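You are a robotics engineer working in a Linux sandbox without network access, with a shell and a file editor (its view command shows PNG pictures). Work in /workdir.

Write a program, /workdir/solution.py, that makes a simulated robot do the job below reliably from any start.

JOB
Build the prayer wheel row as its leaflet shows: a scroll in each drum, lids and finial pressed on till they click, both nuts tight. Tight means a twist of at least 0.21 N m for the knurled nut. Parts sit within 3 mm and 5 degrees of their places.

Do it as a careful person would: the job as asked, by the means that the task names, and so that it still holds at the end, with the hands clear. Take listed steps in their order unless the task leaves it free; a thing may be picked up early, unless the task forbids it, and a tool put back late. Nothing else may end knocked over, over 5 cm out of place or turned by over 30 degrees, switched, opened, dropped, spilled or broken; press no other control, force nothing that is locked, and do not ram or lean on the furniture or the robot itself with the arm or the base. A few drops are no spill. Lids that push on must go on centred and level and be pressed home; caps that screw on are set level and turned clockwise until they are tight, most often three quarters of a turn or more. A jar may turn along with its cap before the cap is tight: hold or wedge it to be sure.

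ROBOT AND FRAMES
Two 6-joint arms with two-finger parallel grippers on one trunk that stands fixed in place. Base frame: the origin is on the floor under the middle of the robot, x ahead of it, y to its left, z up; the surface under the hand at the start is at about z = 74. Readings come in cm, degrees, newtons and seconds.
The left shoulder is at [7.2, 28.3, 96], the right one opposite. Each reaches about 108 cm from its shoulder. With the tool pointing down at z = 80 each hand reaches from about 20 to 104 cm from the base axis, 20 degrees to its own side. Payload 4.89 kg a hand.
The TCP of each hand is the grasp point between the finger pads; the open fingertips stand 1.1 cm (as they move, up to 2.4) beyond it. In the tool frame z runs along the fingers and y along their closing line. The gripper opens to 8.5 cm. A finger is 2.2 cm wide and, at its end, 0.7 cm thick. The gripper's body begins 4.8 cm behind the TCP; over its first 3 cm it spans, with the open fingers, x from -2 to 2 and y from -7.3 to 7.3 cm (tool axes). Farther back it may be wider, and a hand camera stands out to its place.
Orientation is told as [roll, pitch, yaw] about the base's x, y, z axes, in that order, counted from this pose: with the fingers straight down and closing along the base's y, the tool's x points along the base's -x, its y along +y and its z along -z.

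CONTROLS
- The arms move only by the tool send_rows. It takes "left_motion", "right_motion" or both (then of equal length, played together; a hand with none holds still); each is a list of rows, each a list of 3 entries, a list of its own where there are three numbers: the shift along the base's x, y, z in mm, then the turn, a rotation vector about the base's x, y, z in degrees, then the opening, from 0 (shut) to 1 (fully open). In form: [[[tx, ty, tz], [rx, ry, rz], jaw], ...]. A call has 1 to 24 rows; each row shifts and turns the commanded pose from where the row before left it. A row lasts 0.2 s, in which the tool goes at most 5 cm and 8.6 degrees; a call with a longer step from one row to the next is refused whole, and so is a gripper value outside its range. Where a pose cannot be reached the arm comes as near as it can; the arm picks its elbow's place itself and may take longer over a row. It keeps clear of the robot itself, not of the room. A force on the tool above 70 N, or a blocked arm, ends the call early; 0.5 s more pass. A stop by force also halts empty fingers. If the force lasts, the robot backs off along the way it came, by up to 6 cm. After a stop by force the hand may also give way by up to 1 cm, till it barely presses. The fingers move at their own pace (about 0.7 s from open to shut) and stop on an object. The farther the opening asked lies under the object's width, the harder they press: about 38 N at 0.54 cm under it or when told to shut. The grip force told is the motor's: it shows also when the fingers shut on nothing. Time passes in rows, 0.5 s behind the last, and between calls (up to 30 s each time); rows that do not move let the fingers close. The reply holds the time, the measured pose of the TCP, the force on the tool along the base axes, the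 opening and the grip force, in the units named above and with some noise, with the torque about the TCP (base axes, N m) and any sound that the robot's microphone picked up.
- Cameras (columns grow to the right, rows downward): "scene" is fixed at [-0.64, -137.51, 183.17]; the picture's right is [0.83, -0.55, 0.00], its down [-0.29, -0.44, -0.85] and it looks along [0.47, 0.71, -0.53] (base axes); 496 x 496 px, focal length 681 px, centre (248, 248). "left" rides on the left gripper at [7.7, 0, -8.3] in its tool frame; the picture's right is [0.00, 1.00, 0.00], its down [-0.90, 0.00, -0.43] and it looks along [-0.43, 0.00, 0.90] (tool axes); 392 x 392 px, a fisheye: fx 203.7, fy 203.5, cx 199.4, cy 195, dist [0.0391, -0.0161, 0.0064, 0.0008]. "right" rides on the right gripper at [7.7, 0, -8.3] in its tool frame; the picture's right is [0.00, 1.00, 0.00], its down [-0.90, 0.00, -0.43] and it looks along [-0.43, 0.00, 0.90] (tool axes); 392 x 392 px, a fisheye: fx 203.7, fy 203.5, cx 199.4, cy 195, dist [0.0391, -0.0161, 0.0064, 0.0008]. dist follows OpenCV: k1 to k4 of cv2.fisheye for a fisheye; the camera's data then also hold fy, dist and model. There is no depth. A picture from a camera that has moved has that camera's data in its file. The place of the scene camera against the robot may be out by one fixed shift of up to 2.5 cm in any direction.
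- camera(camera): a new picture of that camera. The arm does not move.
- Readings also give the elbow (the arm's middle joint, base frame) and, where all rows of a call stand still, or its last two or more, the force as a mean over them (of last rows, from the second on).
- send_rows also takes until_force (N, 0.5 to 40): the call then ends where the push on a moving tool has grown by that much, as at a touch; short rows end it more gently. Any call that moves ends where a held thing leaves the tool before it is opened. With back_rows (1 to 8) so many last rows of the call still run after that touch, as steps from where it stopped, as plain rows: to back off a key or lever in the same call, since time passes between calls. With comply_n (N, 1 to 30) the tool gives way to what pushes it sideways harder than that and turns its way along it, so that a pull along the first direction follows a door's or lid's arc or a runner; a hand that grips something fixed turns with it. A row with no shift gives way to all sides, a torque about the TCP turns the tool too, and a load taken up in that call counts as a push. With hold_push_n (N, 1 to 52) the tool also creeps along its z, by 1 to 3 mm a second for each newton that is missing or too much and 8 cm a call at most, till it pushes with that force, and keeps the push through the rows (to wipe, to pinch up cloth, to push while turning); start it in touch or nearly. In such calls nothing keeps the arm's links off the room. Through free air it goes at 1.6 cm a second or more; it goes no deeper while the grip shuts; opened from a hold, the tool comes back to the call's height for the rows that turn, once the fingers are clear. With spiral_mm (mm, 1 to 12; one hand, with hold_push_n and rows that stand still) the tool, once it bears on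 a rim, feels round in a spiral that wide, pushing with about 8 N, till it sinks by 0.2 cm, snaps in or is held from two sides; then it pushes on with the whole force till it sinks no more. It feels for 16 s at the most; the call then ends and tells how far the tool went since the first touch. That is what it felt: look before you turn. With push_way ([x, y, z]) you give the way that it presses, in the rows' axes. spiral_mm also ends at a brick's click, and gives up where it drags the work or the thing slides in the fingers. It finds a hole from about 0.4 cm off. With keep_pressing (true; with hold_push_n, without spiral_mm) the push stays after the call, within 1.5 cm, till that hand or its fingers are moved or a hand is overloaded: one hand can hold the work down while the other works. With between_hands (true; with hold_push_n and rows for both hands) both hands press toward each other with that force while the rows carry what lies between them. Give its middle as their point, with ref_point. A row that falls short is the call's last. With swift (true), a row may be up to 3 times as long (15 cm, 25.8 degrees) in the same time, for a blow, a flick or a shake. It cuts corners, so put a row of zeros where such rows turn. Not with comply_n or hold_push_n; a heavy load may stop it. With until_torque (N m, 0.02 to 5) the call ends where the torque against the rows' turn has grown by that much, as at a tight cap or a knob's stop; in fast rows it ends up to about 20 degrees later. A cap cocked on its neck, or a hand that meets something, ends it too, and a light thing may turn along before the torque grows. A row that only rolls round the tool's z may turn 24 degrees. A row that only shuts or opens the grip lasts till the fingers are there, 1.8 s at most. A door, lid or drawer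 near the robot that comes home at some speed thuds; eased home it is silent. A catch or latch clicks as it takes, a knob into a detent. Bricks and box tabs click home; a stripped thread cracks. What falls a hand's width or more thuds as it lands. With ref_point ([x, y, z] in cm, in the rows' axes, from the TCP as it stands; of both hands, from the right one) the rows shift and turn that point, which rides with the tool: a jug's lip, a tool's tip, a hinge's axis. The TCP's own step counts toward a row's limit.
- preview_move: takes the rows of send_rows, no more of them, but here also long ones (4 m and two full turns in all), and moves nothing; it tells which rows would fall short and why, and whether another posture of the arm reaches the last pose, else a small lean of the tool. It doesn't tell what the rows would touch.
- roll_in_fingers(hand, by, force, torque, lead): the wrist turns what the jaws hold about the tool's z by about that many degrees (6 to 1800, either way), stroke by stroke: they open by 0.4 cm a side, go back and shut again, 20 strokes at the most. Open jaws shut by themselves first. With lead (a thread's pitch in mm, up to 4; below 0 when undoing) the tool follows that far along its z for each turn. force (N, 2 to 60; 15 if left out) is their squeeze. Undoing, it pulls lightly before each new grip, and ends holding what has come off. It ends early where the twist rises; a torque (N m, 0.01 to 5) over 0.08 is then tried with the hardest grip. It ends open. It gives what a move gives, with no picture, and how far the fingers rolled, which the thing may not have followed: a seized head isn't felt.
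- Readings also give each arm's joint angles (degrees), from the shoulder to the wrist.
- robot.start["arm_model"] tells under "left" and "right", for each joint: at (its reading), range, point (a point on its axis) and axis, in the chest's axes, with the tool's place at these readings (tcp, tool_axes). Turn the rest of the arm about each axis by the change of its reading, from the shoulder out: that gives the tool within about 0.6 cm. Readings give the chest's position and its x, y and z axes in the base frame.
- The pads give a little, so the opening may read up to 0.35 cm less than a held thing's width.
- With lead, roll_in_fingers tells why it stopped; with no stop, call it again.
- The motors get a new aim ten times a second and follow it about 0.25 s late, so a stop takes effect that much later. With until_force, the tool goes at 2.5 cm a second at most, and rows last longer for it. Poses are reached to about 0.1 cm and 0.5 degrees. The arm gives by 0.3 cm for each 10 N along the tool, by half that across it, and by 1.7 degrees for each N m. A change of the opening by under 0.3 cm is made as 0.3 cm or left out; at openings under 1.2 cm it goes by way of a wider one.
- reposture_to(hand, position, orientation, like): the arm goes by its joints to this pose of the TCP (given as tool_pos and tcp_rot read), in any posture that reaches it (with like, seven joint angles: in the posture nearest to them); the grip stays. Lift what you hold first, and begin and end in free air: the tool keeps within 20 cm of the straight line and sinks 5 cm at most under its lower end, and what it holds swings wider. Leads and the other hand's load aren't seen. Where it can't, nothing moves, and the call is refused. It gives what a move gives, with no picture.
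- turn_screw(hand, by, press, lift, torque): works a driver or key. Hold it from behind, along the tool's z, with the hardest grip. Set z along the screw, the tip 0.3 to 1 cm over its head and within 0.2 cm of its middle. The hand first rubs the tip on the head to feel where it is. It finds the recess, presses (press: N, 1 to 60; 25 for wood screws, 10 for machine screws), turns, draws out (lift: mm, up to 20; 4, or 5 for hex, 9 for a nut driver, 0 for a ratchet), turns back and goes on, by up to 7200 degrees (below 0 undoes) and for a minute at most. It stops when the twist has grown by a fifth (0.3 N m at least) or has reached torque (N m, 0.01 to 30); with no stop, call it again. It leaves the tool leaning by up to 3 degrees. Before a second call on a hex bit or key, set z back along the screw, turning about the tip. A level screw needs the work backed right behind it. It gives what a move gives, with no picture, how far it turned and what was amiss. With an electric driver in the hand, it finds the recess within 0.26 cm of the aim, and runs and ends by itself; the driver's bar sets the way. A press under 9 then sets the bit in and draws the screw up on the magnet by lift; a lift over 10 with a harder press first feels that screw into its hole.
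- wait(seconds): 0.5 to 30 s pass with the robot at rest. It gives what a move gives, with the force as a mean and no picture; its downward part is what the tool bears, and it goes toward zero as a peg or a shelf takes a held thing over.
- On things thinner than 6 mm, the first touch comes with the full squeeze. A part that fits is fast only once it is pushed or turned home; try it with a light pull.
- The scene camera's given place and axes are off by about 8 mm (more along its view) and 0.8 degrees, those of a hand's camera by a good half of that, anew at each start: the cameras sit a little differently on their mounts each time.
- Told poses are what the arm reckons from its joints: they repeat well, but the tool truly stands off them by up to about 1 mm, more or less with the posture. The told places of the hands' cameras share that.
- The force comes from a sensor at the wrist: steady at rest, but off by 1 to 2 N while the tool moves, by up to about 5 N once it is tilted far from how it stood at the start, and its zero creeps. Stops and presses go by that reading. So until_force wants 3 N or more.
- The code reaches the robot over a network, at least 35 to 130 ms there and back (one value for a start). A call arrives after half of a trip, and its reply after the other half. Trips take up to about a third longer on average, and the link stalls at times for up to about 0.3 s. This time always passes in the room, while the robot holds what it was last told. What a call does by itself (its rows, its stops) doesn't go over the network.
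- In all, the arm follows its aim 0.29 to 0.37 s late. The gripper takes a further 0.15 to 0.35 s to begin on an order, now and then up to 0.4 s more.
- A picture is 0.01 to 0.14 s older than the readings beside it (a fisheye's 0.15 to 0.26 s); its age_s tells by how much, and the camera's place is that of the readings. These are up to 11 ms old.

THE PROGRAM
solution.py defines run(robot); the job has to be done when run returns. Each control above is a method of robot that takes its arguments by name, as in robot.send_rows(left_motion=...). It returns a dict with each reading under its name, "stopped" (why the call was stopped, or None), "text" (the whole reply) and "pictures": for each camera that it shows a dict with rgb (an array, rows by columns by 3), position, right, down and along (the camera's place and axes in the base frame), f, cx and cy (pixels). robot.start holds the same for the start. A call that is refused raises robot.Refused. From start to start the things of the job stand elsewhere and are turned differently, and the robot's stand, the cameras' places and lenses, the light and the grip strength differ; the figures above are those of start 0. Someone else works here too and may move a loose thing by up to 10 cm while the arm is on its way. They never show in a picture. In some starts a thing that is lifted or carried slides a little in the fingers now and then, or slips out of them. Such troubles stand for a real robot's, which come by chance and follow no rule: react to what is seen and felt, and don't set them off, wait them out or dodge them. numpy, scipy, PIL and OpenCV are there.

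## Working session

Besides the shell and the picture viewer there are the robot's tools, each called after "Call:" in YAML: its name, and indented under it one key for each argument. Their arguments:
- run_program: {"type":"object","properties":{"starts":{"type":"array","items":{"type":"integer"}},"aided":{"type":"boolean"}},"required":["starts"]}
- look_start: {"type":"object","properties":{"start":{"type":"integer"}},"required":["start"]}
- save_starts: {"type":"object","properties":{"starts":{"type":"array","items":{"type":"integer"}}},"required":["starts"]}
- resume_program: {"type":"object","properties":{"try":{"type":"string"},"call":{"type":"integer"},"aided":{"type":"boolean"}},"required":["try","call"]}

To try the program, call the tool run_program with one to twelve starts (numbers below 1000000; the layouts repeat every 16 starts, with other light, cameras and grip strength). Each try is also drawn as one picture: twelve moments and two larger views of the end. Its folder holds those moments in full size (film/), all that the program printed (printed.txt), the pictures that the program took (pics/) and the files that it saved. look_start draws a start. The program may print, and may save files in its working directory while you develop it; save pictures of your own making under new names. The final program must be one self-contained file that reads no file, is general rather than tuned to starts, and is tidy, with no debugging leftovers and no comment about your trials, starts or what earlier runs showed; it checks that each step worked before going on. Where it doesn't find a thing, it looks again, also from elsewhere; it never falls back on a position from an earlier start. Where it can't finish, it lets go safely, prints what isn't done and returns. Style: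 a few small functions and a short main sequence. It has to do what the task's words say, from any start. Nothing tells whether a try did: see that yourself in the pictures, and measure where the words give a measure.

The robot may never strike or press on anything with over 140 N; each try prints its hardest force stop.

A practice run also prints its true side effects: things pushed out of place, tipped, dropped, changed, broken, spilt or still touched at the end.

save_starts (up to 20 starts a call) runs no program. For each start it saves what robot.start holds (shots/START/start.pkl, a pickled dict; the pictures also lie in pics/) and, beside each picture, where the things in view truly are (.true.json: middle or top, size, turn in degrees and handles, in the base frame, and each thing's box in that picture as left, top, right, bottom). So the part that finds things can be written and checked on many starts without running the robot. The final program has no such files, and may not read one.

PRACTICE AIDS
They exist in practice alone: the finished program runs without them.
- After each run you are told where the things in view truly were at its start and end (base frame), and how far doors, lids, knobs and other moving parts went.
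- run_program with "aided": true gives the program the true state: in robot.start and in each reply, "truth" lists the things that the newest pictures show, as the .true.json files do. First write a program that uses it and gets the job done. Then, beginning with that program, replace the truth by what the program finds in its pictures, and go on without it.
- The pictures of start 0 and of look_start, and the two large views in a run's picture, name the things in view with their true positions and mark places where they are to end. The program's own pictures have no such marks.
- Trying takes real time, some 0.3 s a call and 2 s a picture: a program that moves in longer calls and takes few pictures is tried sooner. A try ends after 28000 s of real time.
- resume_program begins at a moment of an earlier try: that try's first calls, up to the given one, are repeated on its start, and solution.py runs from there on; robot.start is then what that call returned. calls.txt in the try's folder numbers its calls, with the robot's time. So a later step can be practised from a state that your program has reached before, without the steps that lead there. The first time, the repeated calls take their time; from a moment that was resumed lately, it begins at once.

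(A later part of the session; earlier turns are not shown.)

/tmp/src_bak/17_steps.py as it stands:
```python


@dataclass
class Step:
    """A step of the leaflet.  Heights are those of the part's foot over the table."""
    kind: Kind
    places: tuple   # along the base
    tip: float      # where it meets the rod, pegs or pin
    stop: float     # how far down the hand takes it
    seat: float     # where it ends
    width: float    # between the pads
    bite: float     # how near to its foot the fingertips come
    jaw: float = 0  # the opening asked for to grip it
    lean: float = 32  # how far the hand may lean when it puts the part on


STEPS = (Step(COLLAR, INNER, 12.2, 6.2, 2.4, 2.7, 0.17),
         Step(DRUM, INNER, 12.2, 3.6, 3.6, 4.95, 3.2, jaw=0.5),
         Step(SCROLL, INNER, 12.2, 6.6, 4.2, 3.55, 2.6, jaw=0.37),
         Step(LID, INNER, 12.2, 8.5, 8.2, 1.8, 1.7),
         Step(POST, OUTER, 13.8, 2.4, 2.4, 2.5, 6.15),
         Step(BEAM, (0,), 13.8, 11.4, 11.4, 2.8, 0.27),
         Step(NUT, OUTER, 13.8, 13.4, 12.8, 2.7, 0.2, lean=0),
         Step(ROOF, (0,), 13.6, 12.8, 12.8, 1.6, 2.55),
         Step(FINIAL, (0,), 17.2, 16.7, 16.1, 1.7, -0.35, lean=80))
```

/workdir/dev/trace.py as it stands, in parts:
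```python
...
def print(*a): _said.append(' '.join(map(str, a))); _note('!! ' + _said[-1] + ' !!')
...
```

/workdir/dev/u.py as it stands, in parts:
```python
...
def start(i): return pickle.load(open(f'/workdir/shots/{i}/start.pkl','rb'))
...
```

```bash
cd /workdir && cat src/50_arm.py src/17_steps.py
```

```text
# ---------------------------------------------------------------- arms

class Arm:
    """One arm: its kinematics (elbow up, wrist unflipped), its moves and its camera."""

    UPPER, FORE, OFFSET, WRIST, TOOL = 42.5, 39.2, 13.3, 10.0, 24.2

    def __init__(self, robot, name):
        self.robot, self.name, self.reply = robot, name, robot.start
        self.side = 1 if name == "left" else -1
        self.shoulder = np.add(robot.start["chest position"], robot.start["arm_model"][name]["point"][0])
        self.home = pose_at(self.shoulder + (28, 22 * self.side, 16), DOWN)
        self.mount, self.jaw, self.load, self.clicks = np.zeros(6), 1.0, None, 0

    def reading(self, key):
        return self.reply[f"{self.name}_{key}"]

    @property
    def pose(self):
        turn = Rotation.from_euler("xyz", self.reading("tcp_rot"), degrees=True).as_matrix()
        return pose_at(self.reading("tool_pos"), turn @ DOWN)

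    def wrist(self, point, axis):
        """The wrist's centre, the axis of the last joint but one, and the elbow's axis."""
        centre = point - self.TOOL * axis
        out = (centre - self.shoulder)[:2]
        angle = np.arctan2(out[1], out[0]) + self.side * np.arcsin(min(1, self.OFFSET / norm(out)))
        across = np.array([-np.sin(angle), np.cos(angle), 0])
        return centre, unit(np.cross(axis, across)), across

    def roll(self, pose):
        """The last joint's angle."""
        _, ahead, _ = self.wrist(pose[:3, 3], pose[:3, 2])
        return np.degrees(np.arctan2(pose[:3, 1] @ ahead, -pose[:3, 0] @ ahead))

    def forearm_end(self, pose):
        centre, ahead, across = self.wrist(pose[:3, 3], pose[:3, 2])
        return centre - self.WRIST * ahead + self.side * self.OFFSET * across

    def spare(self, pose):
        """How much reach is left at a pose."""
        return self.UPPER + self.FORE - norm(self.forearm_end(pose) - self.shoulder)

    def reaches(self, pose, margin=1):
        """Whether a pose is within reach, within the last joint's range and away from a straight wrist."""
        _, _, across = self.wrist(pose[:3, 3], pose[:3, 2])
        return (0.6 * margin < self.spare(pose) < 52 and abs(self.roll(pose)) < 170 - 5 * margin
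                and abs(across @ pose[:3, 2]) < 0.94 - 0.06 * margin)

    def raised(self, pose, height, spare=0.6):
        """The pose at another height, drawn in towards the shoulder as far as the reach asks."""
        pose = shifted(pose, Z * (height - pose[2, 3]))
        while self.spare(pose) < spare:
            pose = shifted(pose, 0.2 * unit((self.shoulder - pose[:3, 3]) * (1, 1, 0)))
        return pose

    def balls(self, pose, opening):
        """Centres and radii of balls that stand for the hand, the wrist and the forearm."""
        centre, ahead, _ = self.wrist(pose[:3, 3], pose[:3, 2])
        knee, end, hand = centre - self.WRIST * ahead, self.forearm_end(pose), hand_balls(opening)
        line = unit(self.shoulder - end)
        span = min(norm(self.shoulder - end), self.UPPER + self.FORE)
        cosine = (self.FORE ** 2 + span ** 2 - self.UPPER ** 2) / (2 * self.FORE * span)
        elbow = end + self.FORE * (cosine * line + np.sqrt(max(0, 1 - cosine ** 2)) * unit(Z - line[2] * line))
        links = np.vstack([np.linspace(centre, knee, 3), np.linspace(knee, end, 3), np.linspace(end, elbow, 8)])
        return np.vstack([apply(pose, hand[:, :3]), links]), np.r_[hand[:, 3], [5.5] * 7, [4.5] * 7]

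    def order(self, control, **arguments):
        """Calls a control that moves this arm; returns why it stopped early, or None."""
        try:
            self.reply = getattr(self.robot, control)(**arguments)
        except self.robot.Refused as refusal:
            raise Trouble(f"{control} was refused ({refusal})") from refusal
        self.clicks += any(sound in str(self.reply.get("heard")) for sound in ("snap", "click"))
        return self.reply["stopped"]

    def play(self, steps, **options):
        """Sends (shift, turn) steps; returns why the arm stopped early, or None."""
        rows = [[[10 * float(v) for v in shift], [float(v) for v in turn], self.jaw] for shift, turn in steps]
        for first in range(0, len(rows), 24):
            if stopped := self.order("send_rows", **{f"{self.name}_motion": rows[first:first + 24]}, **options):
                return stopped
        return None

    def rest(self, rows, **options):
        return self.play([STILL] * rows, **options)

    @property
    def opening(self):
        return self.reading("opening")

    @property
    def holding(self):
        return self.load is not None and self.opening > 8.5 * self.jaw + 0.2

    @property
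    def carried(self):
        return Thing(self.load.kind, self.pose @ self.load.pose)

    def grip(self, jaw):
        self.jaw = jaw
        self.rest(3)

    def lower(self, depth, force):
        """Goes straight down till a touch; returns whether there was one."""
        count = int(np.ceil(depth / 0.25))
        return count > 0 and bool(self.play([(-Z * depth / count, 0 * Z)] * count + [STILL], until_force=force))

    def rise(self, height):
        self.move(self.raised(self.pose, self.pose[2, 3] + height, 0.2), pace=2.5)

    def between(self, start, end, share):
        """A pose on the straight way between two, with the last joint turning within its range."""
        point, axis = ((1 - share) * start[:3, [3, 2]] + share * end[:3, [3, 2]]).T
        axis = unit(axis)
        _, ahead, _ = self.wrist(point, axis)
        x = spin(axis, (1 - share) * self.roll(start) + share * self.roll(end)) @ -ahead
        return self.raised(pose_at(point, np.column_stack([x, np.cross(axis, x), axis])), point[2], 0.1)

    def way(self, poses, pace):
        """A way through some poses, in steps that fit into rows."""
        way = [poses[0]]
        for start, end in itertools.pairwise(poses):
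            for count in itertools.count(int(norm(end[:3, 3] - start[:3, 3]) / pace) + 1, 2):
                part = [self.between(start, end, share) for share in np.linspace(0, 1, count + 1)]
                steps = norm(np.array([difference(a, b) for a, b in itertools.pairwise(part)]))
                if np.all(steps < (4.9, 8.3)):
                    break
            way += part[1:]
        return way

    def move(self, *poses, pace=3.5):
        """Goes through the poses in free air and comes to rest at the last."""
        for _ in range(3):
            way, poses = self.way([self.pose, *poses], pace), poses[-1:]
            if self.play([difference(a, b) for a, b in itertools.pairwise(way)] + [STILL] * 2):
                break
            if norm(self.pose[:3, 3] - way[-1][:3, 3]) < 0.6:
                return
        raise Trouble(f"the {self.name} arm was stopped on its way")

    def look(self):
        picture = self.robot.camera(camera=self.name)["pictures"][self.name]
        return View(picture, self.pose, self.opening, self.mount)

    def look_from(self, point, turn):
        self.move(self.raised(pose_at(point, turn), point[2]))
        return self.look()

    def calibrate(self, middle):
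        """Finds the camera's true place on the hand from views of the table around a point."""
        views, around = [], ((110, 0, 0), (55, 0, 22), (0, 22, 0), (0, -22, 0), (-55, 0, 22), (-110, 0, 0))
        between = ((-70, 20, 0), (-20, 0, -22), (20, 0, 22), (70, 20, 0))
        for back, turns, enough in ((0, around, 700), (0, between, 400), (10, around, 150)):
            views += [self.look_from(middle + (-back, 0, 21), tool_turn(*turn)) for turn in turns]
            for view in views:
                view.aim(np.zeros(6))
            self.mount, agreement = find_mount(views, middle)
            if agreement > enough:
                return views
        raise Trouble(f"the {self.name} camera could not be calibrated")




@dataclass(eq=False)
class Step:
    """A step of the leaflet.  Heights are those of the part's foot over the table."""
    kind: Kind
    places: tuple   # along the base
    tip: float      # where it meets the rod, pegs or pin
    stop: float     # how far down the hand takes it
    seat: float     # where it ends
    width: float    # between the pads
    bite: float     # how near to its foot the fingertips come
    jaw: float = 0  # the opening asked for to grip it
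    leans: tuple = (0, 8, 16, 24, 32)  # of the hand that puts it on, the best first
    press: float = 0  # how far over its foot the fingertips press it home, if it clicks


STEPS = (Step(COLLAR, INNER, 12.2, 6.2, 2.4, 2.7, 0.17),
         Step(DRUM, INNER, 12.2, 3.6, 3.6, 4.95, 3.2, jaw=0.5),
         Step(SCROLL, INNER, 12.2, 6.6, 4.2, 3.55, 2.6, jaw=0.37),
         Step(LID, INNER, 12.2, 8.5, 8.2, 1.8, 1.7, press=1.7),
         Step(POST, OUTER, 13.8, 2.4, 2.4, 2.5, 6.15),
         Step(BEAM, (0,), 13.8, 11.4, 11.4, 2.8, 0.27),
         Step(NUT, OUTER, 13.8, 13.4, 12.8, 2.7, 0.2, leans=(0,)),
         Step(ROOF, (0,), 13.6, 12.8, 12.8, 1.6, 2.55),
         Step(FINIAL, (0,), 17.2, 16.7, 16.1, 1.7, -0.35, leans=(72, 80, 64), press=3.5))
```

```bash
cd /workdir && ls runs | tail -15; cat runs/023_start108/printed.txt | head -40; sed -n 90,125p runs/023_start108/calls.txt | cut -c1-260
```

```text
022_start95
022_start96
022_start98
023_start100
023_start102
023_start103
023_start104
023_start105
023_start108
023_start109
023_start110
023_start111
023_start113
023_start115
023_start117
Mishap: the collar does not go on.
Mishap: no collar can be found.
Mishap: no collar can be found.
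Mishap: no collar can be found.
Giving up: there is no way on with the collar.
Not done: 1 x collar not put on; 3 x drum not put on; 3 x scroll not put on; 3 x lid not put on; 2 x post not put on; 1 x beam not put on; 2 x nut not put on; 1 x roof not put on; 1 x finial not put on.
90 224.2 s send_rows
91 226.5 s send_rows
92 226.6 s camera
93 228.0 s send_rows
94 233.6 s send_rows
95 234.7 s send_rows
96 236.5 s send_rows
97 236.6 s camera
98 238.3 s send_rows
99 241.5 s send_rows
100 241.6 s camera
101 243.0 s send_rows
102 244.4 s send_rows
103 249.3 s send_rows
104 266.7 s send_rows
105 267.9 s send_rows
106 276.6 s send_rows
107 277.9 s send_rows
108 295.2 s send_rows
109 297.0 s send_rows
110 298.4 s send_rows
111 301.6 s send_rows
112 302.9 s send_rows
113 304.1 s send_rows
114 305.9 s send_rows
115 307.7 s send_rows
116 313.5 s send_rows
117 313.6 s camera
118 319.3 s send_rows
119 320.2 s send_rows
120 320.3 s camera
121 326.0 s send_rows
122 326.9 s send_rows
123 327.0 s camera
124 335.3 s send_rows
125 337.9 s send_rows
```

```bash
cd /workdir && ls runs/023_start108/ runs/023_start108/pics | head -70; ls runs/023_start108/film; cat src/15_parts.py
```

```text
runs/023_start108/:
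calls.txt
film
film.png
pics
printed.txt
solution.py

runs/023_start108/pics:
000_left.json
000_left.png
000_right.json
000_right.png
000_scene.json
000_scene.png
005_left.json
005_left.png
008_left.json
008_left.png
010_left.json
010_left.png
013_left.json
013_left.png
015_left.json
015_left.png
018_left.json
018_left.png
025_right.json
025_right.png
027_right.json
027_right.png
030_right.json
030_right.png
032_right.json
032_right.png
035_right.json
035_right.png
037_right.json
037_right.png
044_left.json
044_left.png
046_left.json
046_left.png
049_left.json
049_left.png
051_left.json
051_left.png
057_right.json
057_right.png
059_right.json
059_right.png
062_right.json
062_right.png
064_right.json
064_right.png
067_right.json
067_right.png
073_right.json
073_right.png
077_right.json
077_right.png
085_right.json
085_right.png
092_left.json
092_left.png
098_left.json
098_left.png
101_left.json
101_left.png
109_left.json
00_0s.png
01_25s.png
02_52s.png
03_88s.png
04_144s.png
05_182s.png
06_216s.png
07_295s.png
08_374s.png
09_471s.png
10_590s.png
11_694s.png


# ---------------------------------------------------------------- the kit

def line_edges(ends, spacing=0.3):
    """Rows of (point, tangent) along straight lines."""
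    rows = [np.zeros((0, 6))]
    for a, b in ends:
        count = int(np.clip(norm(b - a) / spacing, 1, 40))
        shares = (np.arange(count)[:, None] + 0.5) / count
        rows.append(np.hstack([a + shares * (b - a), np.tile(unit(b - a), (count, 1))]))
    return np.vstack(rows)


def circle(radius, height, at=0):
    """Rows of (point, tangent) round a level circle."""
    angles = np.linspace(0, 2 * np.pi, int(10 + 16 * radius), endpoint=False)
    out = np.column_stack([np.cos(angles), np.sin(angles), 0 * angles])
    return np.hstack([radius * out + (at, 0, height), np.cross(Z, out)])


def bounding_box(rims):
    points = np.vstack(rims)[:, :3]
    return np.array([points.min(0), points.max(0)])


class Turned:
    """A solid of revolution, given by (radius, height) pairs, standing at some x."""

    def __init__(self, *profile, at=0):
        self.radii, self.heights = np.array(profile, float).T
        self.foot = X * at
        self.rims = [circle(radius, height, at) for radius, height in profile]
        self.box = bounding_box(self.rims)

    def moved(self, along, up):
        return Turned(*zip(self.radii, self.heights + up), at=self.foot[0] + along)

    def contains(self, points, margin):
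        radius = np.interp(points[..., 2], self.heights, self.radii, -9, -9)
        return norm((points - self.foot)[..., :2]) < radius + margin

    def edges(self, eye):
        eye, ends = eye - self.foot, []
        for (r0, h0), (r1, h1) in itertools.pairwise(zip(self.radii, self.heights)):
            cosine = (r0 + (r1 - r0) / (h1 - h0) * (eye[2] - h0)) / (norm(eye[:2]) + 1e-6)
            if abs(cosine) < 1:
                for angle in np.arctan2(eye[1], eye[0]) + np.arccos(cosine) * np.array([1, -1]):
                    out = np.array([np.cos(angle), np.sin(angle), 0])
                    ends.append((self.foot + r0 * out + h0 * Z, self.foot + r1 * out + h1 * Z))
        return np.vstack(self.rims + [line_edges(ends)])


class Block:
    """A solid with rectangular sections, given by (half length, half width, height)."""

    def __init__(self, *sections):
        self.lengths, self.widths, self.heights = np.array(sections, float).T
        corners = np.array(sections)[:, None] * [(1, 1, 1), (-1, 1, 1), (-1, -1, 1), (1, -1, 1)]
        self.rims = [line_edges(zip(rim, np.roll(rim, 1, 0))) for rim in corners]
        self.box = bounding_box(self.rims)
        self.ribs = line_edges(zip(corners[:-1].reshape(-1, 3), corners[1:].reshape(-1, 3)))

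    def moved(self, along, up):
        return Block(*zip(self.lengths, self.widths, self.heights + up))

    def contains(self, points, margin):
        x, y, z = np.moveaxis(points, -1, 0)
        length, width = (np.interp(z, self.heights, half, -9, -9) for half in (self.lengths, self.widths))
        return (np.abs(x) < length + margin) & (np.abs(y) < width + margin)

    def edges(self, eye):
        return np.vstack(self.rims + [self.ribs])


@dataclass(eq=False)
class Kind:
    """A kind of part: its looks, and the tilts at which it rests on the table, the usual one first."""
    name: str
    count: int
    colour: str
    solids: list
    marks: list
    tilts: tuple = (0,)
    likeness: float = 0.52

    @cached_property
    def hull(self):
        return np.vstack([rim[:, :3] for solid in self.solids for rim in solid.rims])

    @cached_property
    def skin(self):
        """Points all over the surface."""
        points = [self.hull]
        for solid in self.solids:
            cells = np.stack(np.meshgrid(*(np.linspace(a, b, int((b - a) / 0.4) + 2) for a, b in solid.box.T)), -1)
            inside = solid.contains(cells, 0.01)
            points.append(cells[inside & ~binary_erosion(inside)])
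        return np.vstack(points)

    @cached_property
    def size(self):
        """Half length, half width and height."""
        return np.abs(self.hull).max(0)

    @property
    def round(self):
        return isinstance(self.solids[0], Turned)

    @cached_property
    def waist(self):
        """The point of the axis where it is widest."""
        radii = norm(self.hull[:, :2])
        return Z * self.hull[radii > radii.max() - 0.01, 2].mean()

    def yaws(self, tilted, spacing):
        """The ways it can face at a tilt, as far as they look different."""
        return range(0, 360 if tilted % 180 else 1 if self.round else 180, spacing)

    def resting(self, point, yaw, tilted):
        """A thing of this kind on the table, with its middle over a point."""
        turn = spin(Z, yaw) @ spin(Y, tilted)
        x, y, _ = turn @ self.solids[0].box.mean(0)
        return Thing(self, pose_at((point[0] - x, point[1] - y, TABLE - min(0, *self.hull @ turn[2])), turn))

    def joined(self, part, along, up):
        return replace(self, solids=self.solids + [solid.moved(along, up) for solid in part.solids])


@dataclass(eq=False)
class Thing:
    kind: Kind
    pose: np.ndarray

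    @property
    def point(self):
        return self.pose[:3, 3]

    @cached_property
    def middle(self):
        return apply(self.pose, self.kind.solids[0].box.mean(0))

    @property
    def tilt(self):
        return round(np.degrees(np.arccos(np.clip(self.pose[2, 2], -1, 1))))

    def meets(self, others):
        return any(other.contains(self.middle, 0.7) or self.contains(other.middle, 0.7)
                   or norm(other.middle - self.middle) < 2.2 for other in others)

    def own(self, points):
        return (points - self.point) @ self.pose[:3, :3]

    def contains(self, points, margin=0):
        return np.any([solid.contains(self.own(points), margin) for solid in self.kind.solids], 0)

    def hides(self, points, eye):
        """Which of the points lie behind this thing or inside it."""
        starts, rays = self.own(points), unit(self.own(eye) - self.own(points))
        hidden = np.zeros(len(points), bool)
        for solid in self.kind.solids:
            bounds = (solid.box[:, None] - starts) / (rays + 1e-9)
            enter, leave = np.maximum(bounds.min(0).max(1), 0.12), bounds.max(0).min(1)
            hit = enter < leave
            if hit.any():
                along = np.linspace(enter[hit], leave[hit], 20)[..., None]
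                hidden[hit] |= solid.contains(starts[hit] + rays[hit] * along, -0.02).any(0)
        return hidden

    def edges(self, eye):
        """Points and tangents of the edges that show from the eye."""
        rows = np.vstack([solid.edges(self.own(eye)) for solid in self.kind.solids] + self.kind.marks)
        points, tangents = apply(self.pose, rows[:, :3]), rows[:, 3:] @ self.pose[:3, :3].T
        shown = ~self.hides(points, eye)
        return points[shown], tangents[shown]


INNER, OUTER = (0, 7.0, -7.0), (12.8, -12.8)

BASE = Kind("base", 1, "dark", [Block((14.9, 4.17, 1.15), (14.9, 4.17, 2.39))]
            + [Turned((0.29, 2.4), (0.29, 12.0), at=x) for x in INNER]
            + [Turned((0.29, 2.4), (0.29, 13.6), at=x) for x in OUTER], [], likeness=0.3)
CLEAT = Kind("cleat", 4, "wood", [Block((2.25, 1.9, 0), (2.25, 1.9, 1.15))], [])
LEAFLET = Kind("leaflet", 1, "white", [Block((21.3, 11, 0), (21.3, 0.2, 28))], [], likeness=0.3)
COLLAR = Kind("collar", 3, "gold", [Turned((1.35, 0), (1.35, 0.68), (1.1, 1.18))],
              [circle(0.33, 0), circle(0.33, 1.18)], (0, 90, 180))
DRUM = Kind("drum", 3, "red", [Turned((2.32, 0), (2.48, 0.12), (2.48, 5.18))],
            [circle(0.33, 0)] * 4 + [circle(2.3, 5.18)], (0, 90, 180), likeness=0.42)
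SCROLL = Kind("scroll", 3, "gold", [Turned((1.78, 0), (1.78, 3.78))], [circle(0.4, 0), circle(0.4, 3.78)], (0, 90))
LID = Kind("lid", 3, "gold", [Turned((2.2, 0), (2.2, 0.68), (2.58, 0.7), (2.58, 0.85), (0.86, 1.53), (0.86, 2.6),
                                     (0.77, 2.75))], [circle(1.95, 0), circle(0.33, 2.75)], (0, 131, 180))
POST = Kind("post", 2, "red", [Turned((1.3, 0), (1.3, 1), (1.07, 1.2), (1.07, 7.8), (1.3, 8), (1.3, 9))],
            [circle(0.33, 0), circle(1.18, 2.45), circle(1.25, 7.25), circle(0.33, 9)], (0, 90))
BEAM = Kind("beam", 1, "red", [Block((14.8, 1.4, 0), (14.8, 1.4, 1.4))], [circle(0.32, 1.4, x) for x in INNER + OUTER])
NUT = Kind("nut", 2, "gold", [Turned((1.4, 0), (1.4, 1.05), (0.72, 1.45), (0.42, 2.25), (0.1, 2.5))],
           [circle(0.3, 0)], (0, 90, 131))
ROOF = Kind("roof", 1, "red", [Block((10.28, 3.3, 0), (10.28, 3.3, 0.76), (7, 0.8, 2.33), (7, 0.8, 3.3)),
                               Turned((0.3, 3.3), (0.3, 4.4))], [], likeness=0.4)
FINIAL = Kind("finial", 1, "gold", [Turned((0.77, 0), (0.87, 0.15), (0.87, 1.15), (0.45, 1.45), (0.72, 1.92),
                                           (0.35, 2.3), (0.47, 2.6), (0.02, 3.5))], [], (100, 0))
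KIT = (BEAM, ROOF, DRUM, POST, LID, SCROLL, COLLAR, NUT, FINIAL)
```

```bash
cd /workdir && cat src/60_plan.py src/70_bench.py
```

```text
# ---------------------------------------------------------------- planning

GAPE = 1.3  # how much wider than a part the fingers open
LOOK = 7.0  # how far over a part the hand stops to look


class Room:
    """The room that is left to one arm between the things and the other arm."""

    def __init__(self, arm, things, other_arm):
        self.arm = arm
        self.tree = cKDTree(np.vstack([0 * Z] + [apply(thing.pose, thing.kind.skin) for thing in things]))
        self.others = other_arm.balls(other_arm.home, 8.5)

    def clearance(self, pose, opening, load=None):
        """The smallest gap at a pose, as a multiple of the gap that is needed."""
        centres, radii = self.arm.balls(pose, opening)
        gaps = np.minimum(self.tree.query(centres, distance_upper_bound=12)[0],
                          np.where(radii > 0.5, centres[:, 2] - TABLE, 99))
        gaps = np.minimum(gaps, (cdist(centres, self.others[0]) - self.others[1] - 3).min(1))
        least = np.min((gaps - radii) / (0.25 + 0.15 * radii))
        if load is not None:
            least = min(least, self.tree.query(apply(pose @ load.pose, load.kind.hull[::3]))[0].min() / 0.6)
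        return least

    def best(self, poses, opening, rise=LOOK):
        """The cost and the pose of the best of some poses to come down to from so far above."""
        best = np.inf, None
        for pose in poses:
            if self.arm.reaches(pose) and self.arm.reaches(shifted(pose, Z * rise)):
                least = 4
                for height in np.linspace(0, 1, 5) ** 1.5 * rise:
                    least = min(least, self.clearance(shifted(pose, Z * height), opening))
                    if least < 1:
                        break
                cost = 2 / least + abs(self.arm.roll(pose)) / 900 + 0.4 / self.arm.spare(pose)
                if least >= 1 and cost < best[0]:
                    best = cost, pose
        return best

    def allows(self, pose, opening):
        return opening <= 8.5 and self.best([pose], opening)[1] is not None

    def route(self, goal):
        """Poses that lead over the things to a goal."""
        arm, start, routes = self.arm, self.arm.pose, []
        hang = max(2.5, start[2, 3] - apply(arm.carried.pose, arm.load.kind.hull)[:, 2].min()) if arm.load else 2.5
        for extra, back in itertools.product((0, 5, 12), (0, 12, 25)):
            height = max(start[2, 3], goal[2, 3], TABLE + 17 + hang + extra)
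            up, over = arm.raised(start, height), arm.raised(goal, height)
            via = [shifted(pose, -X * back) for pose in (up, over) if back and pose[0, 3] - back > 40]
            least = min(self.clearance(pose, arm.opening, arm.load) if arm.reaches(pose, 0) else 0
                        for pose in arm.way([up, *via, over], 3.5))
            routes.append((least, [up, *via, over, goal]))
            if least > 3:
                break
        least, poses = max(routes, key=lambda route: route[0])
        if least < 0.7:
            raise Trouble(f"there is no free way for the {arm.name} arm")
        return poses


def grip_on(step, pitch, bite=None):
    """The tool's pose in a part's frame, closing along its y, with the pads' lower corner near its axis."""
    turn, side = tool_turn(0, pitch), np.clip(-pitch / 15, -1, 1) * 0.55
    height = (bite or step.bite) + (1.1 - abs(side)) * abs(np.sin(np.radians(pitch)))
    return pose_at(Z * height - turn @ (side, 0, fingertips(step.width)), turn)


def off_table(tool, width):
    """The tool's pose, raised as far as the fingertips need."""
    tips = np.array([(x, y * width / 2, fingertips(width)) for x in (-1.1, 1.1) for y in (-1, 1)])
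    return shifted(tool, Z * max(0, TABLE + 0.15 - apply(tool, tips)[:, 2].min()))


def turned_round(kind, pose, grip):
    """The tool's poses for all the ways in which a part can be turned without it showing."""
    return [pose @ pose_at(0 * Z, spin(Z, yaw)) @ grip for yaw in range(0, 360, 10 if kind.round else 180)]


def grasps(step, thing, pitch, roll):
    """The poses in which the tool can take a thing from the table to put it on, rolled about its pads."""
    pads = Z * (fingertips(step.width) - 0.5)
    return [off_table(pose @ pose_at(pads, spin(X, roll)) @ pose_at(-pads), step.width)
            for pose in turned_round(step.kind, thing.pose, grip_on(step, pitch))
            if abs(pose[2, 1]) < 0.05 and pose[2, 2] < -0.55]


def waist_grasp(thing, skew, lean, roll):
    """The tool's pose and the width between the pads for taking a fallen thing round its waist."""
    waist = apply(thing.pose, thing.kind.waist)
    turn = spin(Z, skew + heading(thing.pose[:, 1]) - 90) @ spin(Y, lean) @ tool_turn(roll)
    across = (apply(thing.pose, thing.kind.hull) - waist) @ turn[:, 1]
    width = np.ptp(across)
    tool = pose_at(waist + turn @ (0, across.min() + width / 2, 0.8 - fingertips(width)), turn)
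    return off_table(tool, width), width


@dataclass
class Plan:
    step: Step
    arm: Arm
    thing: Thing
    width: float
    pick: np.ndarray
    put: np.ndarray
    place: float = None  # none if the thing is only set down elsewhere


class Planner:
    """Chooses arm, part, grasp and place for a step."""

    SWING = 90  # how far a part can be turned between lifting it and setting it down

    def __init__(self, bench, step):
        self.bench, self.step, self.kind = bench, step, step.kind
        self.room, self.pick, self.put = cache(bench.room), cache(self.pick), cache(self.put)
        self.destinations = cache(self.destinations)

    def pick(self, arm, thing, pitch):
        for roll in (0,) if self.kind.round else (0, 10, -10, 16, -16):
            poses = filter(self.bench.untried, grasps(self.step, thing, pitch, roll))
            cost, pose = self.room(arm, thing).best(poses, self.step.width + GAPE)
            if pose is not None:
                return cost + (roll / 10) ** 2, pose
        return np.inf, None

    def put(self, arm, place, pitch):
        step = self.step
        poses = turned_round(step.kind, self.bench.at(place, step.stop + 0.2), grip_on(step, pitch))
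        return self.room(arm).best(poses, step.width + GAPE, step.tip - step.stop + 2)

    def direct(self, things):
        """The best plan that takes one of the things straight to one of the open places."""
        best, step = (np.inf, None), self.step
        things, places = [thing for thing in things if thing.tilt == self.kind.tilts[0]], self.bench.todo[self.kind]
        for lean, sign, arm, thing, place in itertools.product(step.leans, (1, -1), self.bench.arms, things, places):
            cost, pitch = step.leans.index(lean) / 2, sign * lean
            if cost + 1.1 < best[0] and self.pick(arm, thing, pitch)[0] < best[0]:
                (here, pick), (there, put) = self.pick(arm, thing, pitch), self.put(arm, place, pitch)
                if cost + here + there < best[0]:
                    best = cost + here + there, Plan(step, arm, thing, step.width, pick, put, place)
        return best[1]

    def holds(self, thing, turn):
        """Yields (arm, pick, width, grip) for lifting a thing that is to be tilted back by so much."""
        leans, arms = sorted(range(-64, 65, 4), key=lambda lean: abs(lean - turn / 2)), self.bench.arms
        if thing.tilt == turn == 0:
            for lean, arm in itertools.product(leans, arms):
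                if (pick := self.pick(arm, thing, lean)[1]) is not None:
                    yield arm, pick, self.step.width, np.linalg.inv(thing.pose) @ pick
            return
        alike = [thing] if thing.tilt % 180 else [self.kind.resting(thing.middle, yaw, thing.tilt)
                                                  for yaw in range(0, 360, 15)]
        skews = sorted(range(-90, 90, 15), key=abs) if thing.tilt % 180 and not turn else [0]
        for skew, lean, twin, roll in itertools.product(skews, leans, alike, (0, 180)):
            pick, width = waist_grasp(twin, skew, lean, roll)
            for arm in arms if abs(lean - turn) < 65 and self.bench.untried(pick) else ():
                if self.room(arm, thing).allows(pick, width + GAPE):
                    yield arm, pick, width, np.linalg.inv(twin.pose) @ pick

    def destinations(self, thing, tilt):
        """Some handy places, as (point, yaw), for a thing that is to rest at a tilt."""
        yaws = (180, 150, 210) if tilt % 180 else (0,) if self.kind.round else (90, 0)
        handy = ((point, yaw) for point, yaw in self.bench.free_spots(thing, yaws, tilt)
                 if tilt != self.kind.tilts[0] or self.direct([self.kind.resting(point, yaw, tilt)]))
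        return list(itertools.islice(handy, 10))

    def fetch(self, thing):
        """A plan that sets a thing down in a handier place, as near to its usual way of resting as can be."""
        kind = self.kind
        tilts = sorted(kind.tilts, key=lambda tilt: abs(tilt - kind.tilts[0]))
        for tilt in tilts[:tilts.index(thing.tilt) + 1]:
            turn = np.clip(thing.tilt - tilt, -self.SWING, self.SWING)
            spins = range(0, 360, 360 if tilt % 180 else 15 if kind.round else 180)
            for arm, pick, width, grip in self.holds(thing, turn) if thing.tilt - turn < tilt + 45 else ():
                for point, yaw in self.destinations(thing, tilt):
                    puts = (kind.resting(point, yaw + extra, thing.tilt - turn).pose @ grip for extra in spins)
                    _, put = self.room(arm, thing).best((off_table(put, width) for put in puts), width + GAPE)
                    if put is not None:
                        return Plan(self.step, arm, thing, width, pick, put)
        return None


def plan_to_build(bench, step):
    """The next plan for a step: put a part on, else fetch one, else move a neighbour out of its way."""
    if not bench.todo[step.kind]:
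        return None
    planner, things = Planner(bench, step), bench.parts(step.kind)
    if plan := planner.direct(things):
        return plan
    for thing in things + [other for thing in things for other in bench.neighbours(thing)]:
        if plan := Planner(bench, next(each for each in STEPS if each.kind is thing.kind)).fetch(thing):
            return plan
    for thing in things:
        bench.forget(thing)
    bench.failed.clear()
    raise Trouble(f"no {step.kind.name} can be {'reached' if things else 'found'}")


def plan_to_lay_out(bench, step):
    """A plan that moves a part now, if the row that is built before it would be in the way of taking it."""
    later, things = copy.copy(bench), bench.parts(step.kind)
    later.loose = things
    for earlier in STEPS[:STEPS.index(step)]:
        for place in earlier.places:
            later.base = Thing(later.base.kind.joined(earlier.kind, place, earlier.seat), later.base.pose)
    return Planner(bench, step).fetch(things[0]) if things and not Planner(later, step).direct(things) else None


# ---------------------------------------------------------------- the table and what is on it

LOOKOUTS = (((12, 14, 0), (12, 44, 0), (34, 44, 140), (34, 14, 130)),
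            ((0, 32, 60), (22, 56, 100), (30, 30, 40), (22, 0, 90)))


class Bench:
    """The two arms and what they know of the things on the table."""

    def __init__(self, robot):
        self.arms = [Arm(robot, "left"), Arm(robot, "right")]
        self.middle = np.mean([arm.pose[:3, 3] for arm in self.arms], 0) * (1, 1, 0) + Z * TABLE
        self.base, self.table, self.fixed, self.loose = None, None, [], []
        self.todo = {step.kind: list(step.places) for step in STEPS}
        self.last_seen = self.middle  # where the part that was handled last was
        self.fresh = []               # parts that have just been seen from close by
        self.failed = []              # tool poses in which a grip has failed
        self.doubts = []

    @property
    def things(self):
        return [self.base] * bool(self.base) + self.fixed + self.loose

    def apart_from(self, thing):
        return [other for other in self.things if other is not thing]

    def parts(self, kind):
        return [thing for thing in self.loose if thing.kind is kind]

    def missing(self, kind):
        return len(self.todo[kind]) - len(self.parts(kind))

    def forget(self, thing):
        self.loose.remove(thing)
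        self.last_seen = thing.middle

    def neighbours(self, thing):
        """The loose things close to a thing, nearest first."""
        gaps = {other: norm(apply(other.pose, other.kind.hull) - thing.middle).min() for other in self.loose}
        return [other for other in sorted(gaps, key=gaps.get) if other is not thing and gaps[other] < 7]

    def untried(self, tool):
        return all(np.any(norm(np.array(difference(tool, other))) > (1.5, 7)) for other in self.failed)

    def at(self, place, height):
        return self.base.pose @ pose_at((place, 0, height))

    def room(self, arm, apart=None):
        other, = (other for other in self.arms if other is not arm)
        return Room(arm, self.apart_from(apart), other)

    def free_spots(self, thing, yaws, tilt):
        """Yields (point, yaw) where a thing has room to rest, the handiest for both arms first."""
        tree, kind = self.room(self.arms[0], thing).tree, thing.kind
        spots = level_grid((40, -50), (self.base.point[0] - 8, 50), 3).reshape(-1, 3)
        costs = norm(spots - (60, 0, TABLE)) / 6 - np.minimum(tree.query(spots + Z)[0], 10)
        for point, yaw in itertools.product(spots[np.argsort(costs)], yaws):
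            free = tree.query(apply(kind.resting(point, yaw, tilt).pose, kind.hull))[0].min() > 2.5
            if free and within(self.table, point, kind.size[0] + 6):
                yield point, yaw

    def park(self, arm):
        if norm(arm.pose[:3, 3] - arm.home[:3, 3]) > 2:
            arm.move(*self.room(arm).route(arm.home))

    def travel(self, arm, goal):
        """Takes a hand over the things to a goal, with the other hand out of the way."""
        for other in self.arms:
            if other is not arm:
                self.park(other)
        arm.move(*self.room(arm).route(goal))

    def survey(self, views, lookouts):
        """Adds views of the whole table to the given ones."""
        for arm, (x, y, yaw) in itertools.product(self.arms, lookouts):
            arm.jaw = 1.0
            pose = arm.raised(pose_at(self.middle + (x, y * arm.side, 0), tool_turn(-yaw * arm.side)), TABLE + 28)
            if arm.reaches(pose, 0):
                self.travel(arm, pose)
                views.append(arm.look())
        return Survey(views, self.middle[:2] - (25, 80), self.middle[:2] + (72, 80), self.table)

    def take_stock(self):
        """Calibrates the cameras and finds the base, the leaflet and the parts."""
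        views = []
        for arm in self.arms:
            self.travel(arm, arm.raised(arm.pose, TABLE + 28))
            views += arm.calibrate(self.middle + (10, 22 * arm.side, 0))
        for lookouts in LOOKOUTS:
            survey = self.survey(views, lookouts)
            if self.base is None:
                self.find_base(survey)
            for kind in filter(self.missing, KIT):
                self.loose += survey.find(kind, self.things)[:self.missing(kind)]
            if self.base and not any(map(self.missing, KIT)):
                return
        if self.base is None:
            raise Trouble("the base or its leaflet is not to be seen")

    def find_base(self, survey):
        bases = survey.find(BASE, [])[:1]
        leaflets = survey.find(LEAFLET, bases)[:1]
        if bases and leaflets:
            self.base, self.table = bases[0], survey.outline
            self.fixed = leaflets + [Thing(CLEAT, self.base.pose @ pose_at((x, y, 0)))
                                     for x in (-14.35, 14.35) for y in (-3.9, 3.9)]

    def viewpoints(self, arm, point):
        """The tool's poses for slanting views of a point on the table, with nothing in between."""
        room, poses = self.room(arm), []
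        for yaw in range(-135, 136, 15):
            for offset, pitch in (((-6, 0, 12), -20), ((-5, 0, 19), -10), ((0, 0, 15), 15)):
                pose = pose_at(point, spin(Z, yaw)) @ pose_at(offset, tool_turn(0, pitch))
                hidden = any(thing.hides(point[None] + 2 * Z, apply(pose, CAMERA))[0] for thing in self.things)
                if (pitch > 0 or not hidden) and room.allows(pose, 8.5):
                    poses.append(pose)
                    break
        return poses

    def inspect(self, point, kind, strictness=0.9):
        """Looks at a place from three sides and finds missing parts of a kind there, however they rest."""
        point = point * (1, 1, 0) + Z * TABLE
        choices = {arm: self.viewpoints(arm, point) for arm in self.arms}
        arm = max(choices, key=lambda arm: min(len(choices[arm]), 12) - norm(arm.pose[:3, 3] - point) / 20)
        poses, views, arm.jaw = choices[arm], [], 1.0
        for pose in poses[::max(1, (len(poses) - 1) // 2)][:3]:
            self.travel(arm, pose)
            views.append(arm.look())
        if not views:
            return
        for thing in [thing for thing in self.loose if norm(thing.middle - point) < 9]:
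            if likeness(thing, facing(views, thing.middle), self.apart_from(thing)) < 0.25:
                self.loose.remove(thing)
        survey, self.fresh = Survey(views, point[:2] - 13, point[:2] + 13, self.table), []
        for each in sorted(filter(self.missing, KIT), key=lambda each: each is not kind):
            found = survey.find_fallen(each, self.things, strictness if each is kind else 0.9)[:self.missing(each)]
            self.loose += found
            self.fresh += found

    def find_missing(self, kind):
        """Looks for the missing parts of a kind where one was last seen, then all over the table."""
        self.inspect(self.last_seen, kind)
        views = []
        for lookouts, strictness in zip(LOOKOUTS, (0.85, 0.7)):
            suspects = self.survey(views, lookouts).find_fallen(kind, self.things, 0.5) if self.missing(kind) else []
            for suspect in suspects:
                if self.missing(kind):
                    self.inspect(suspect.middle, kind, strictness)
```

```bash
cd /workdir && cp solution.py /tmp/keep_solution.py && cat > solution.py <<'EOF'
def run(robot):
    print(robot.start["text"])
    robot.camera(camera="left")
    r = robot.send_rows(left_motion=[[[0,0,0],[0,0,0],0]]*3)
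    print(r["text"])
    r = robot.send_rows(left_motion=[[[0,0,0],[0,0,0],0]]*4, hold_push_n=8, spiral_mm=4, push_way=[0,0,-1])
    print(r["text"])
    robot.camera(camera="left")
EOF
```

```text
(no output)
```

Call:
resume_program:
  try: "023_start108"
  call: 103

```text
start 108: the program ran to its end; ended at 264 s after 4 calls; force stops 0; side effects: pw base is still touched; picture: runs/024_start108/film.png
truly, at the start (base frame, cm): bearing collar middle [54.1, -20.0, 74.6], turned -35.0 degrees; copper drum middle [62.8, 7.3, 76.6], turned 10.0 degrees; prayer scroll middle [96.3, 2.3, 75.9], turned 4.0 degrees; bearing collar middle [74.5, 4.3, 74.6], turned 169.0 degrees; copper drum middle [54.0, 11.0, 76.6], turned -153.0 degrees; prayer scroll middle [52.7, 26.5, 75.9], turned -8.0 degrees; bearing collar middle [91.8, -17.6, 74.6], turned 97.0 degrees; copper drum middle [71.1, 12.6, 76.6], turned 58.0 degrees; prayer scroll middle [84.8, 26.1, 75.9], turned 87.0 degrees; turned post middle [86.5, -48.4, 78.5], turned 146.0 degrees; turned post middle [93.2, -41.4, 78.5], turned -127.0 degrees; top beam middle [72.2, -29.8, 75.1], turned -88.0 degrees; ridged roof middle [82.4, -30.3, 76.2], turned -94.0 degrees; drum lid middle [62.3, 19.5, 75.4], turned 169.0 degrees; drum lid middle [91.3, 50.6, 75.4], turned 123.0 degrees; drum lid middle [93.8, 29.8, 75.4], turned 160.0 degrees
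truly, at the end (base frame, cm): bearing collar middle [82.9, -9.0, 77.0], turned -3.0 degrees; copper drum middle [62.8, 7.3, 76.6], turned 10.0 degrees; prayer scroll middle [96.3, 2.3, 75.9], turned 4.0 degrees; bearing collar middle [83.0, 5.0, 77.0], turned 165.0 degrees; copper drum middle [54.0, 11.0, 76.6], turned -153.0 degrees; prayer scroll middle [52.7, 26.5, 75.9], turned -8.0 degrees; bearing collar middle [83.0, -2.0, 77.0], turned 85.0 degrees; copper drum middle [71.1, 12.6, 76.6], turned 58.0 degrees; prayer scroll middle [84.8, 26.1, 75.9], turned 87.0 degrees; turned post middle [86.5, -48.4, 78.5], turned 146.0 degrees; turned post middle [93.2, -41.4, 78.5], turned -127.0 degrees; top beam middle [72.2, -29.8, 75.1], turned -88.0 degrees; ridged roof middle [82.4, -30.3, 76.2], turned -94.0 degrees; drum lid middle [62.3, 19.5, 75.4], turned 169.0 degrees; drum lid middle [91.3, 50.6, 75.4], turned 123.0 degrees; drum lid middle [93.8, 29.8, 75.4], turned 160.0 degrees
time: 249.3
left_tool_pos: [34.08, 64.05, 111.98]
left_tcp_rot: [-0.1, -0.1, 0.0]
left_ft_force: [0.0, 0.3, -0.4]
left_wrist_torque: [-0.02, -0.01, -0.02]
left_opening: 3.92
left_grip_force: 0.1
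left_joint angles: [-60.3, -22.3, 0.0, 111.0, 88.7, 89.8, -60.3]
left_elbow: [-1.41, 27.61, 135.32]
right_tool_pos: [83.0, -1.98, 84.55]
right_tcp_rot: [0.0, 0.3, 19.7]
right_ft_force: [-0.3, 0.0, 1.1]
right_wrist_torque: [0.03, -0.07, -0.01]
right_opening: 0.6
right_grip_force: 39.0
right_joint angles: [18.6, 61.6, 0.0, 39.4, 100.6, 90.0, -1.2]
right_elbow: [41.2, -29.42, 116.19]
right joints allow a turn about the tool's z of: [170.0, -170.0]
chest position: [-0.01, -0.0, 96.0]
chest axes: [[1.0, 0.0, 0.0], [0.0, 1.0, 0.0], [0.0, 0.0, 1.0]]
stopped in row 21 (right hand): the held thing left the tool; the commanded pose is now the measured one
time: 251.2
left_tool_pos: [34.09, 64.05, 111.98]
left_tcp_rot: [-0.1, -0.1, 0.0]
left_ft_force: [-0.1, 0.2, -0.6]
left_mean force: [-0.08, 0.34, -0.49]
left_wrist_torque: [-0.01, -0.03, -0.03]
left_opening: 0.0
left_grip_force: 30.3
left_joint angles: [-60.3, -22.3, 0.0, 111.0, 88.7, 89.8, -60.3]
left_elbow: [-1.41, 27.61, 135.32]
right_tool_pos: [83.0, -1.98, 84.55]
right_tcp_rot: [0.0, 0.3, 19.7]
right_ft_force: [-0.1, -0.5, 0.7]
right_mean force: [0.07, -0.3, 0.61]
right_wrist_torque: [0.03, 0.03, -0.01]
right_opening: 0.6
right_grip_force: 38.7
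right_joint angles: [18.6, 61.6, 0.0, 39.3, 100.6, 90.0, -1.2]
right_elbow: [41.2, -29.42, 116.19]
left joints allow a turn about the tool's z of: [110.0, -230.0]
chest position: [-0.01, -0.0, 96.0]
chest axes: [[1.0, 0.0, 0.0], [0.0, 1.0, 0.0], [0.0, 0.0, 1.0]]
time: 264.0
left_tool_pos: [34.09, 64.09, 103.97]
left_tcp_rot: [-0.1, -0.1, 0.0]
left_ft_force: [0.2, 0.1, 0.2]
left_mean force: [-0.09, 0.29, 0.09]
left_wrist_torque: [-0.02, 0.02, 0.0]
left_opening: 0.0
left_grip_force: 30.8
left_joint angles: [-60.3, -21.2, 0.0, 122.1, 100.9, 89.8, -60.2]
left_elbow: [-1.01, 28.31, 135.61]
right_tool_pos: [83.0, -1.97, 84.55]
right_tcp_rot: [0.0, 0.4, 19.7]
right_ft_force: [0.4, -0.2, 0.9]
right_mean force: [0.2, -0.22, 0.6]
right_wrist_torque: [0.04, 0.07, -0.04]
right_opening: 0.6
right_grip_force: 39.1
right_joint angles: [18.6, 61.6, 0.0, 39.3, 100.5, 90.0, -1.1]
right_elbow: [41.2, -29.42, 116.19]
left joints allow a turn about the tool's z of: [110.0, -230.0]
chest position: [-0.01, -0.0, 96.0]
chest axes: [[1.0, 0.0, 0.0], [0.0, 1.0, 0.0], [0.0, 0.0, 1.0]]
```

View /workdir/runs/023_start108/film.png

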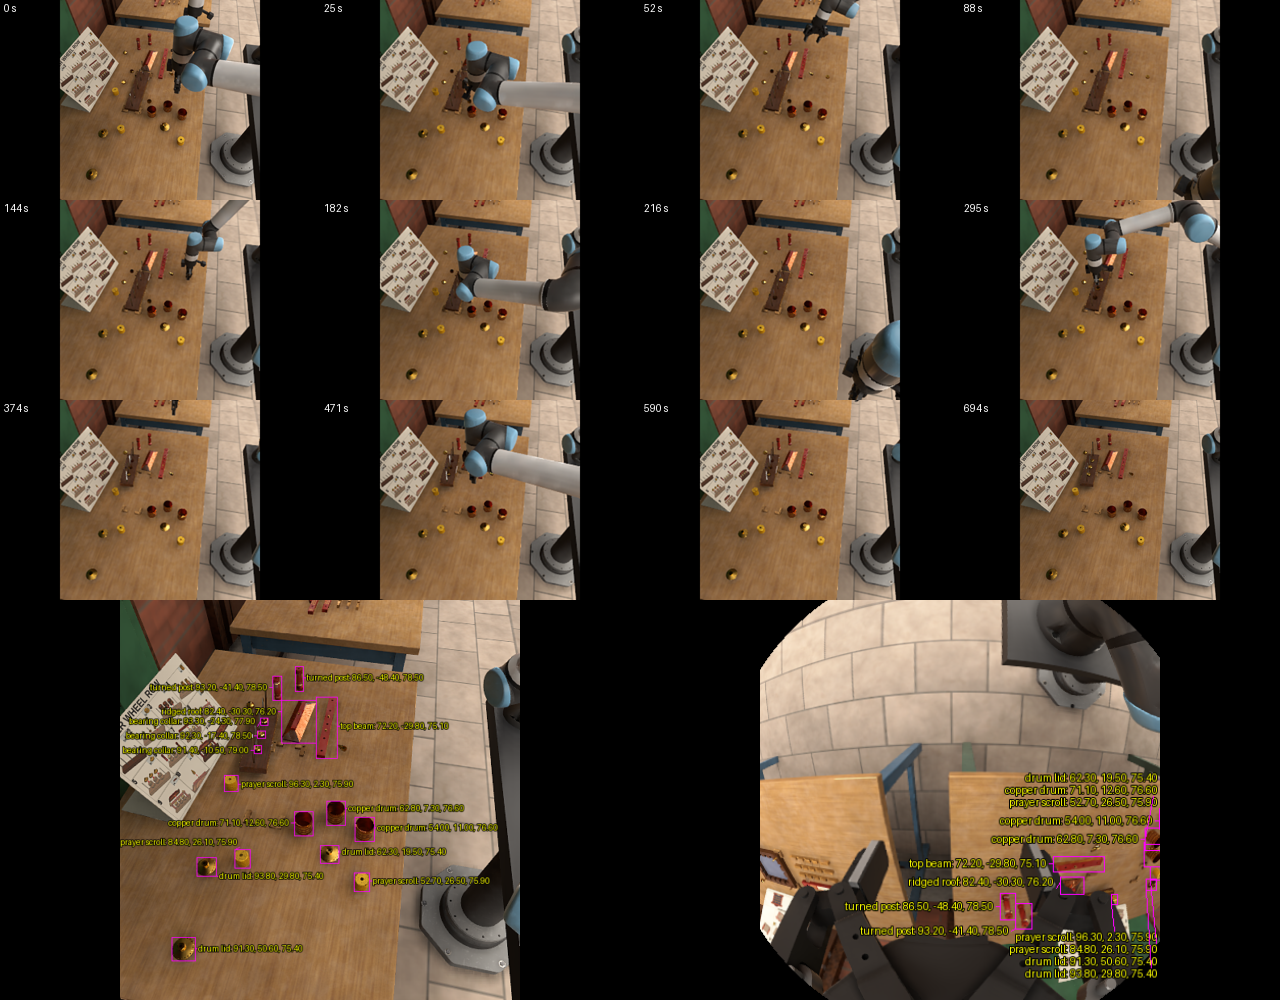

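```bash
cd /workdir && cp /tmp/keep_solution.py solution.py && cmp solution.py /tmp/clean_023.py && cat runs/023_start102/printed.txt; wc -l runs/023_start102/calls.txt; grep -v -E "send_rows$|camera$" runs/023_start102/calls.txt | head; ls runs/023_start102/film; cat dev/brief.sh; cat build.sh; ls dev
```

```text
Mishap: the right arm was stopped on its way.
Mishap: the drum is not in the fingers.
Mishap: the scroll has slid in the fingers.
Mishap: the left arm was stopped on its way.
Mishap: the left arm was stopped on its way.
Mishap: the right arm was stopped on its way.
Mishap: no scroll can be reached.
Mishap: the left arm was stopped on its way.
Mishap: the left arm was stopped on its way.
Mishap: the lid has slid in the fingers.
Mishap: the right arm was stopped on its way.
The prayer wheel row is built.
724 runs/023_start102/calls.txt
608 1427.1 s roll_in_fingers
609 1481.3 s roll_in_fingers
610 1542.3 s roll_in_fingers
652 1695.4 s roll_in_fingers
653 1749.0 s roll_in_fingers
654 1803.4 s roll_in_fingers
655 1816.4 s roll_in_fingers
00_0s.png
01_50s.png
02_100s.png
03_199s.png
04_317s.png
05_444s.png
06_687s.png
07_899s.png
08_1109s.png
09_1370s.png
10_1642s.png
11_1959s.png
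#!/bin/bash
# lines with mishaps only
for d in "$@"; do echo "== $d"; grep -E 'Mishap|Giving|REACH|CRASH|Traceback|may not|stock 1[0-8]|SURVEY.*SURVEY|push50' /workdir/runs/$d/trace.txt | sed 's/look([^)]*) //; s/ p([^)]*)s[0-9]*//; s/b([^)]*)s[0-9]* //; s/!! Mishap: the \(left\|right\) arm was stopped on its way. !!/!stop/g; s/!! Mishap: //g; s/\. !!/!/g' | cut -c1-330; done
#!/bin/sh
cd /workdir; cat src/*.py | python -c "
import sys,re; print(re.sub(r'\n{4,}','\n\n\n',sys.stdin.read()).rstrip())" > solution.py
[ "$1" = dev ] && cat dev/trace.py >> solution.py
python -c "import ast;ast.parse(open('/workdir/solution.py').read())"; wc -l solution.py
bases.pkl
brief.sh
c1.py
c2.py
c3.py
c4.py
c5.py
cal3.pkl
calviews.pkl
cand_0.pkl
cand_8.pkl
d.py
d1.py
d2.py
d3.py
d4.py
d5.py
d6.py
d7.py
data.py
drops.py
e1.py
e2.py
e3.py
e4.py
e5.py
e6.py
e7.py
e8.py
fumble.py
g1.py
g2.py
g3.py
g4.py
g5.py
g6.py
g7.py
logwrap.py
mont.py
p0.py
p1.py
p10.py
p11.py
p12.py
p13.py
p14.py
p15.py
p2.py
p3.py
p4.py
p5.py
p6.py
p7.py
p7b.py
p8.py
p9.py
q0.py
q1.py
q2.py
q3.py
q4.py
q5.py
q6.py
rep.py
rp.py
show.py
sub.py
trace.py
truth.pkl
u.py
v.py
vis.py
world_0.pkl
world_1.pkl
world_10.pkl
world_11.pkl
world_12.pkl
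world_13.pkl
world_14.pkl
world_15.pkl
world_2.pkl
world_3.pkl
world_4.pkl
world_5.pkl
world_6.pkl
world_7.pkl
world_8.pkl
world_9.pkl
worlds.pkl
xlib.py
```

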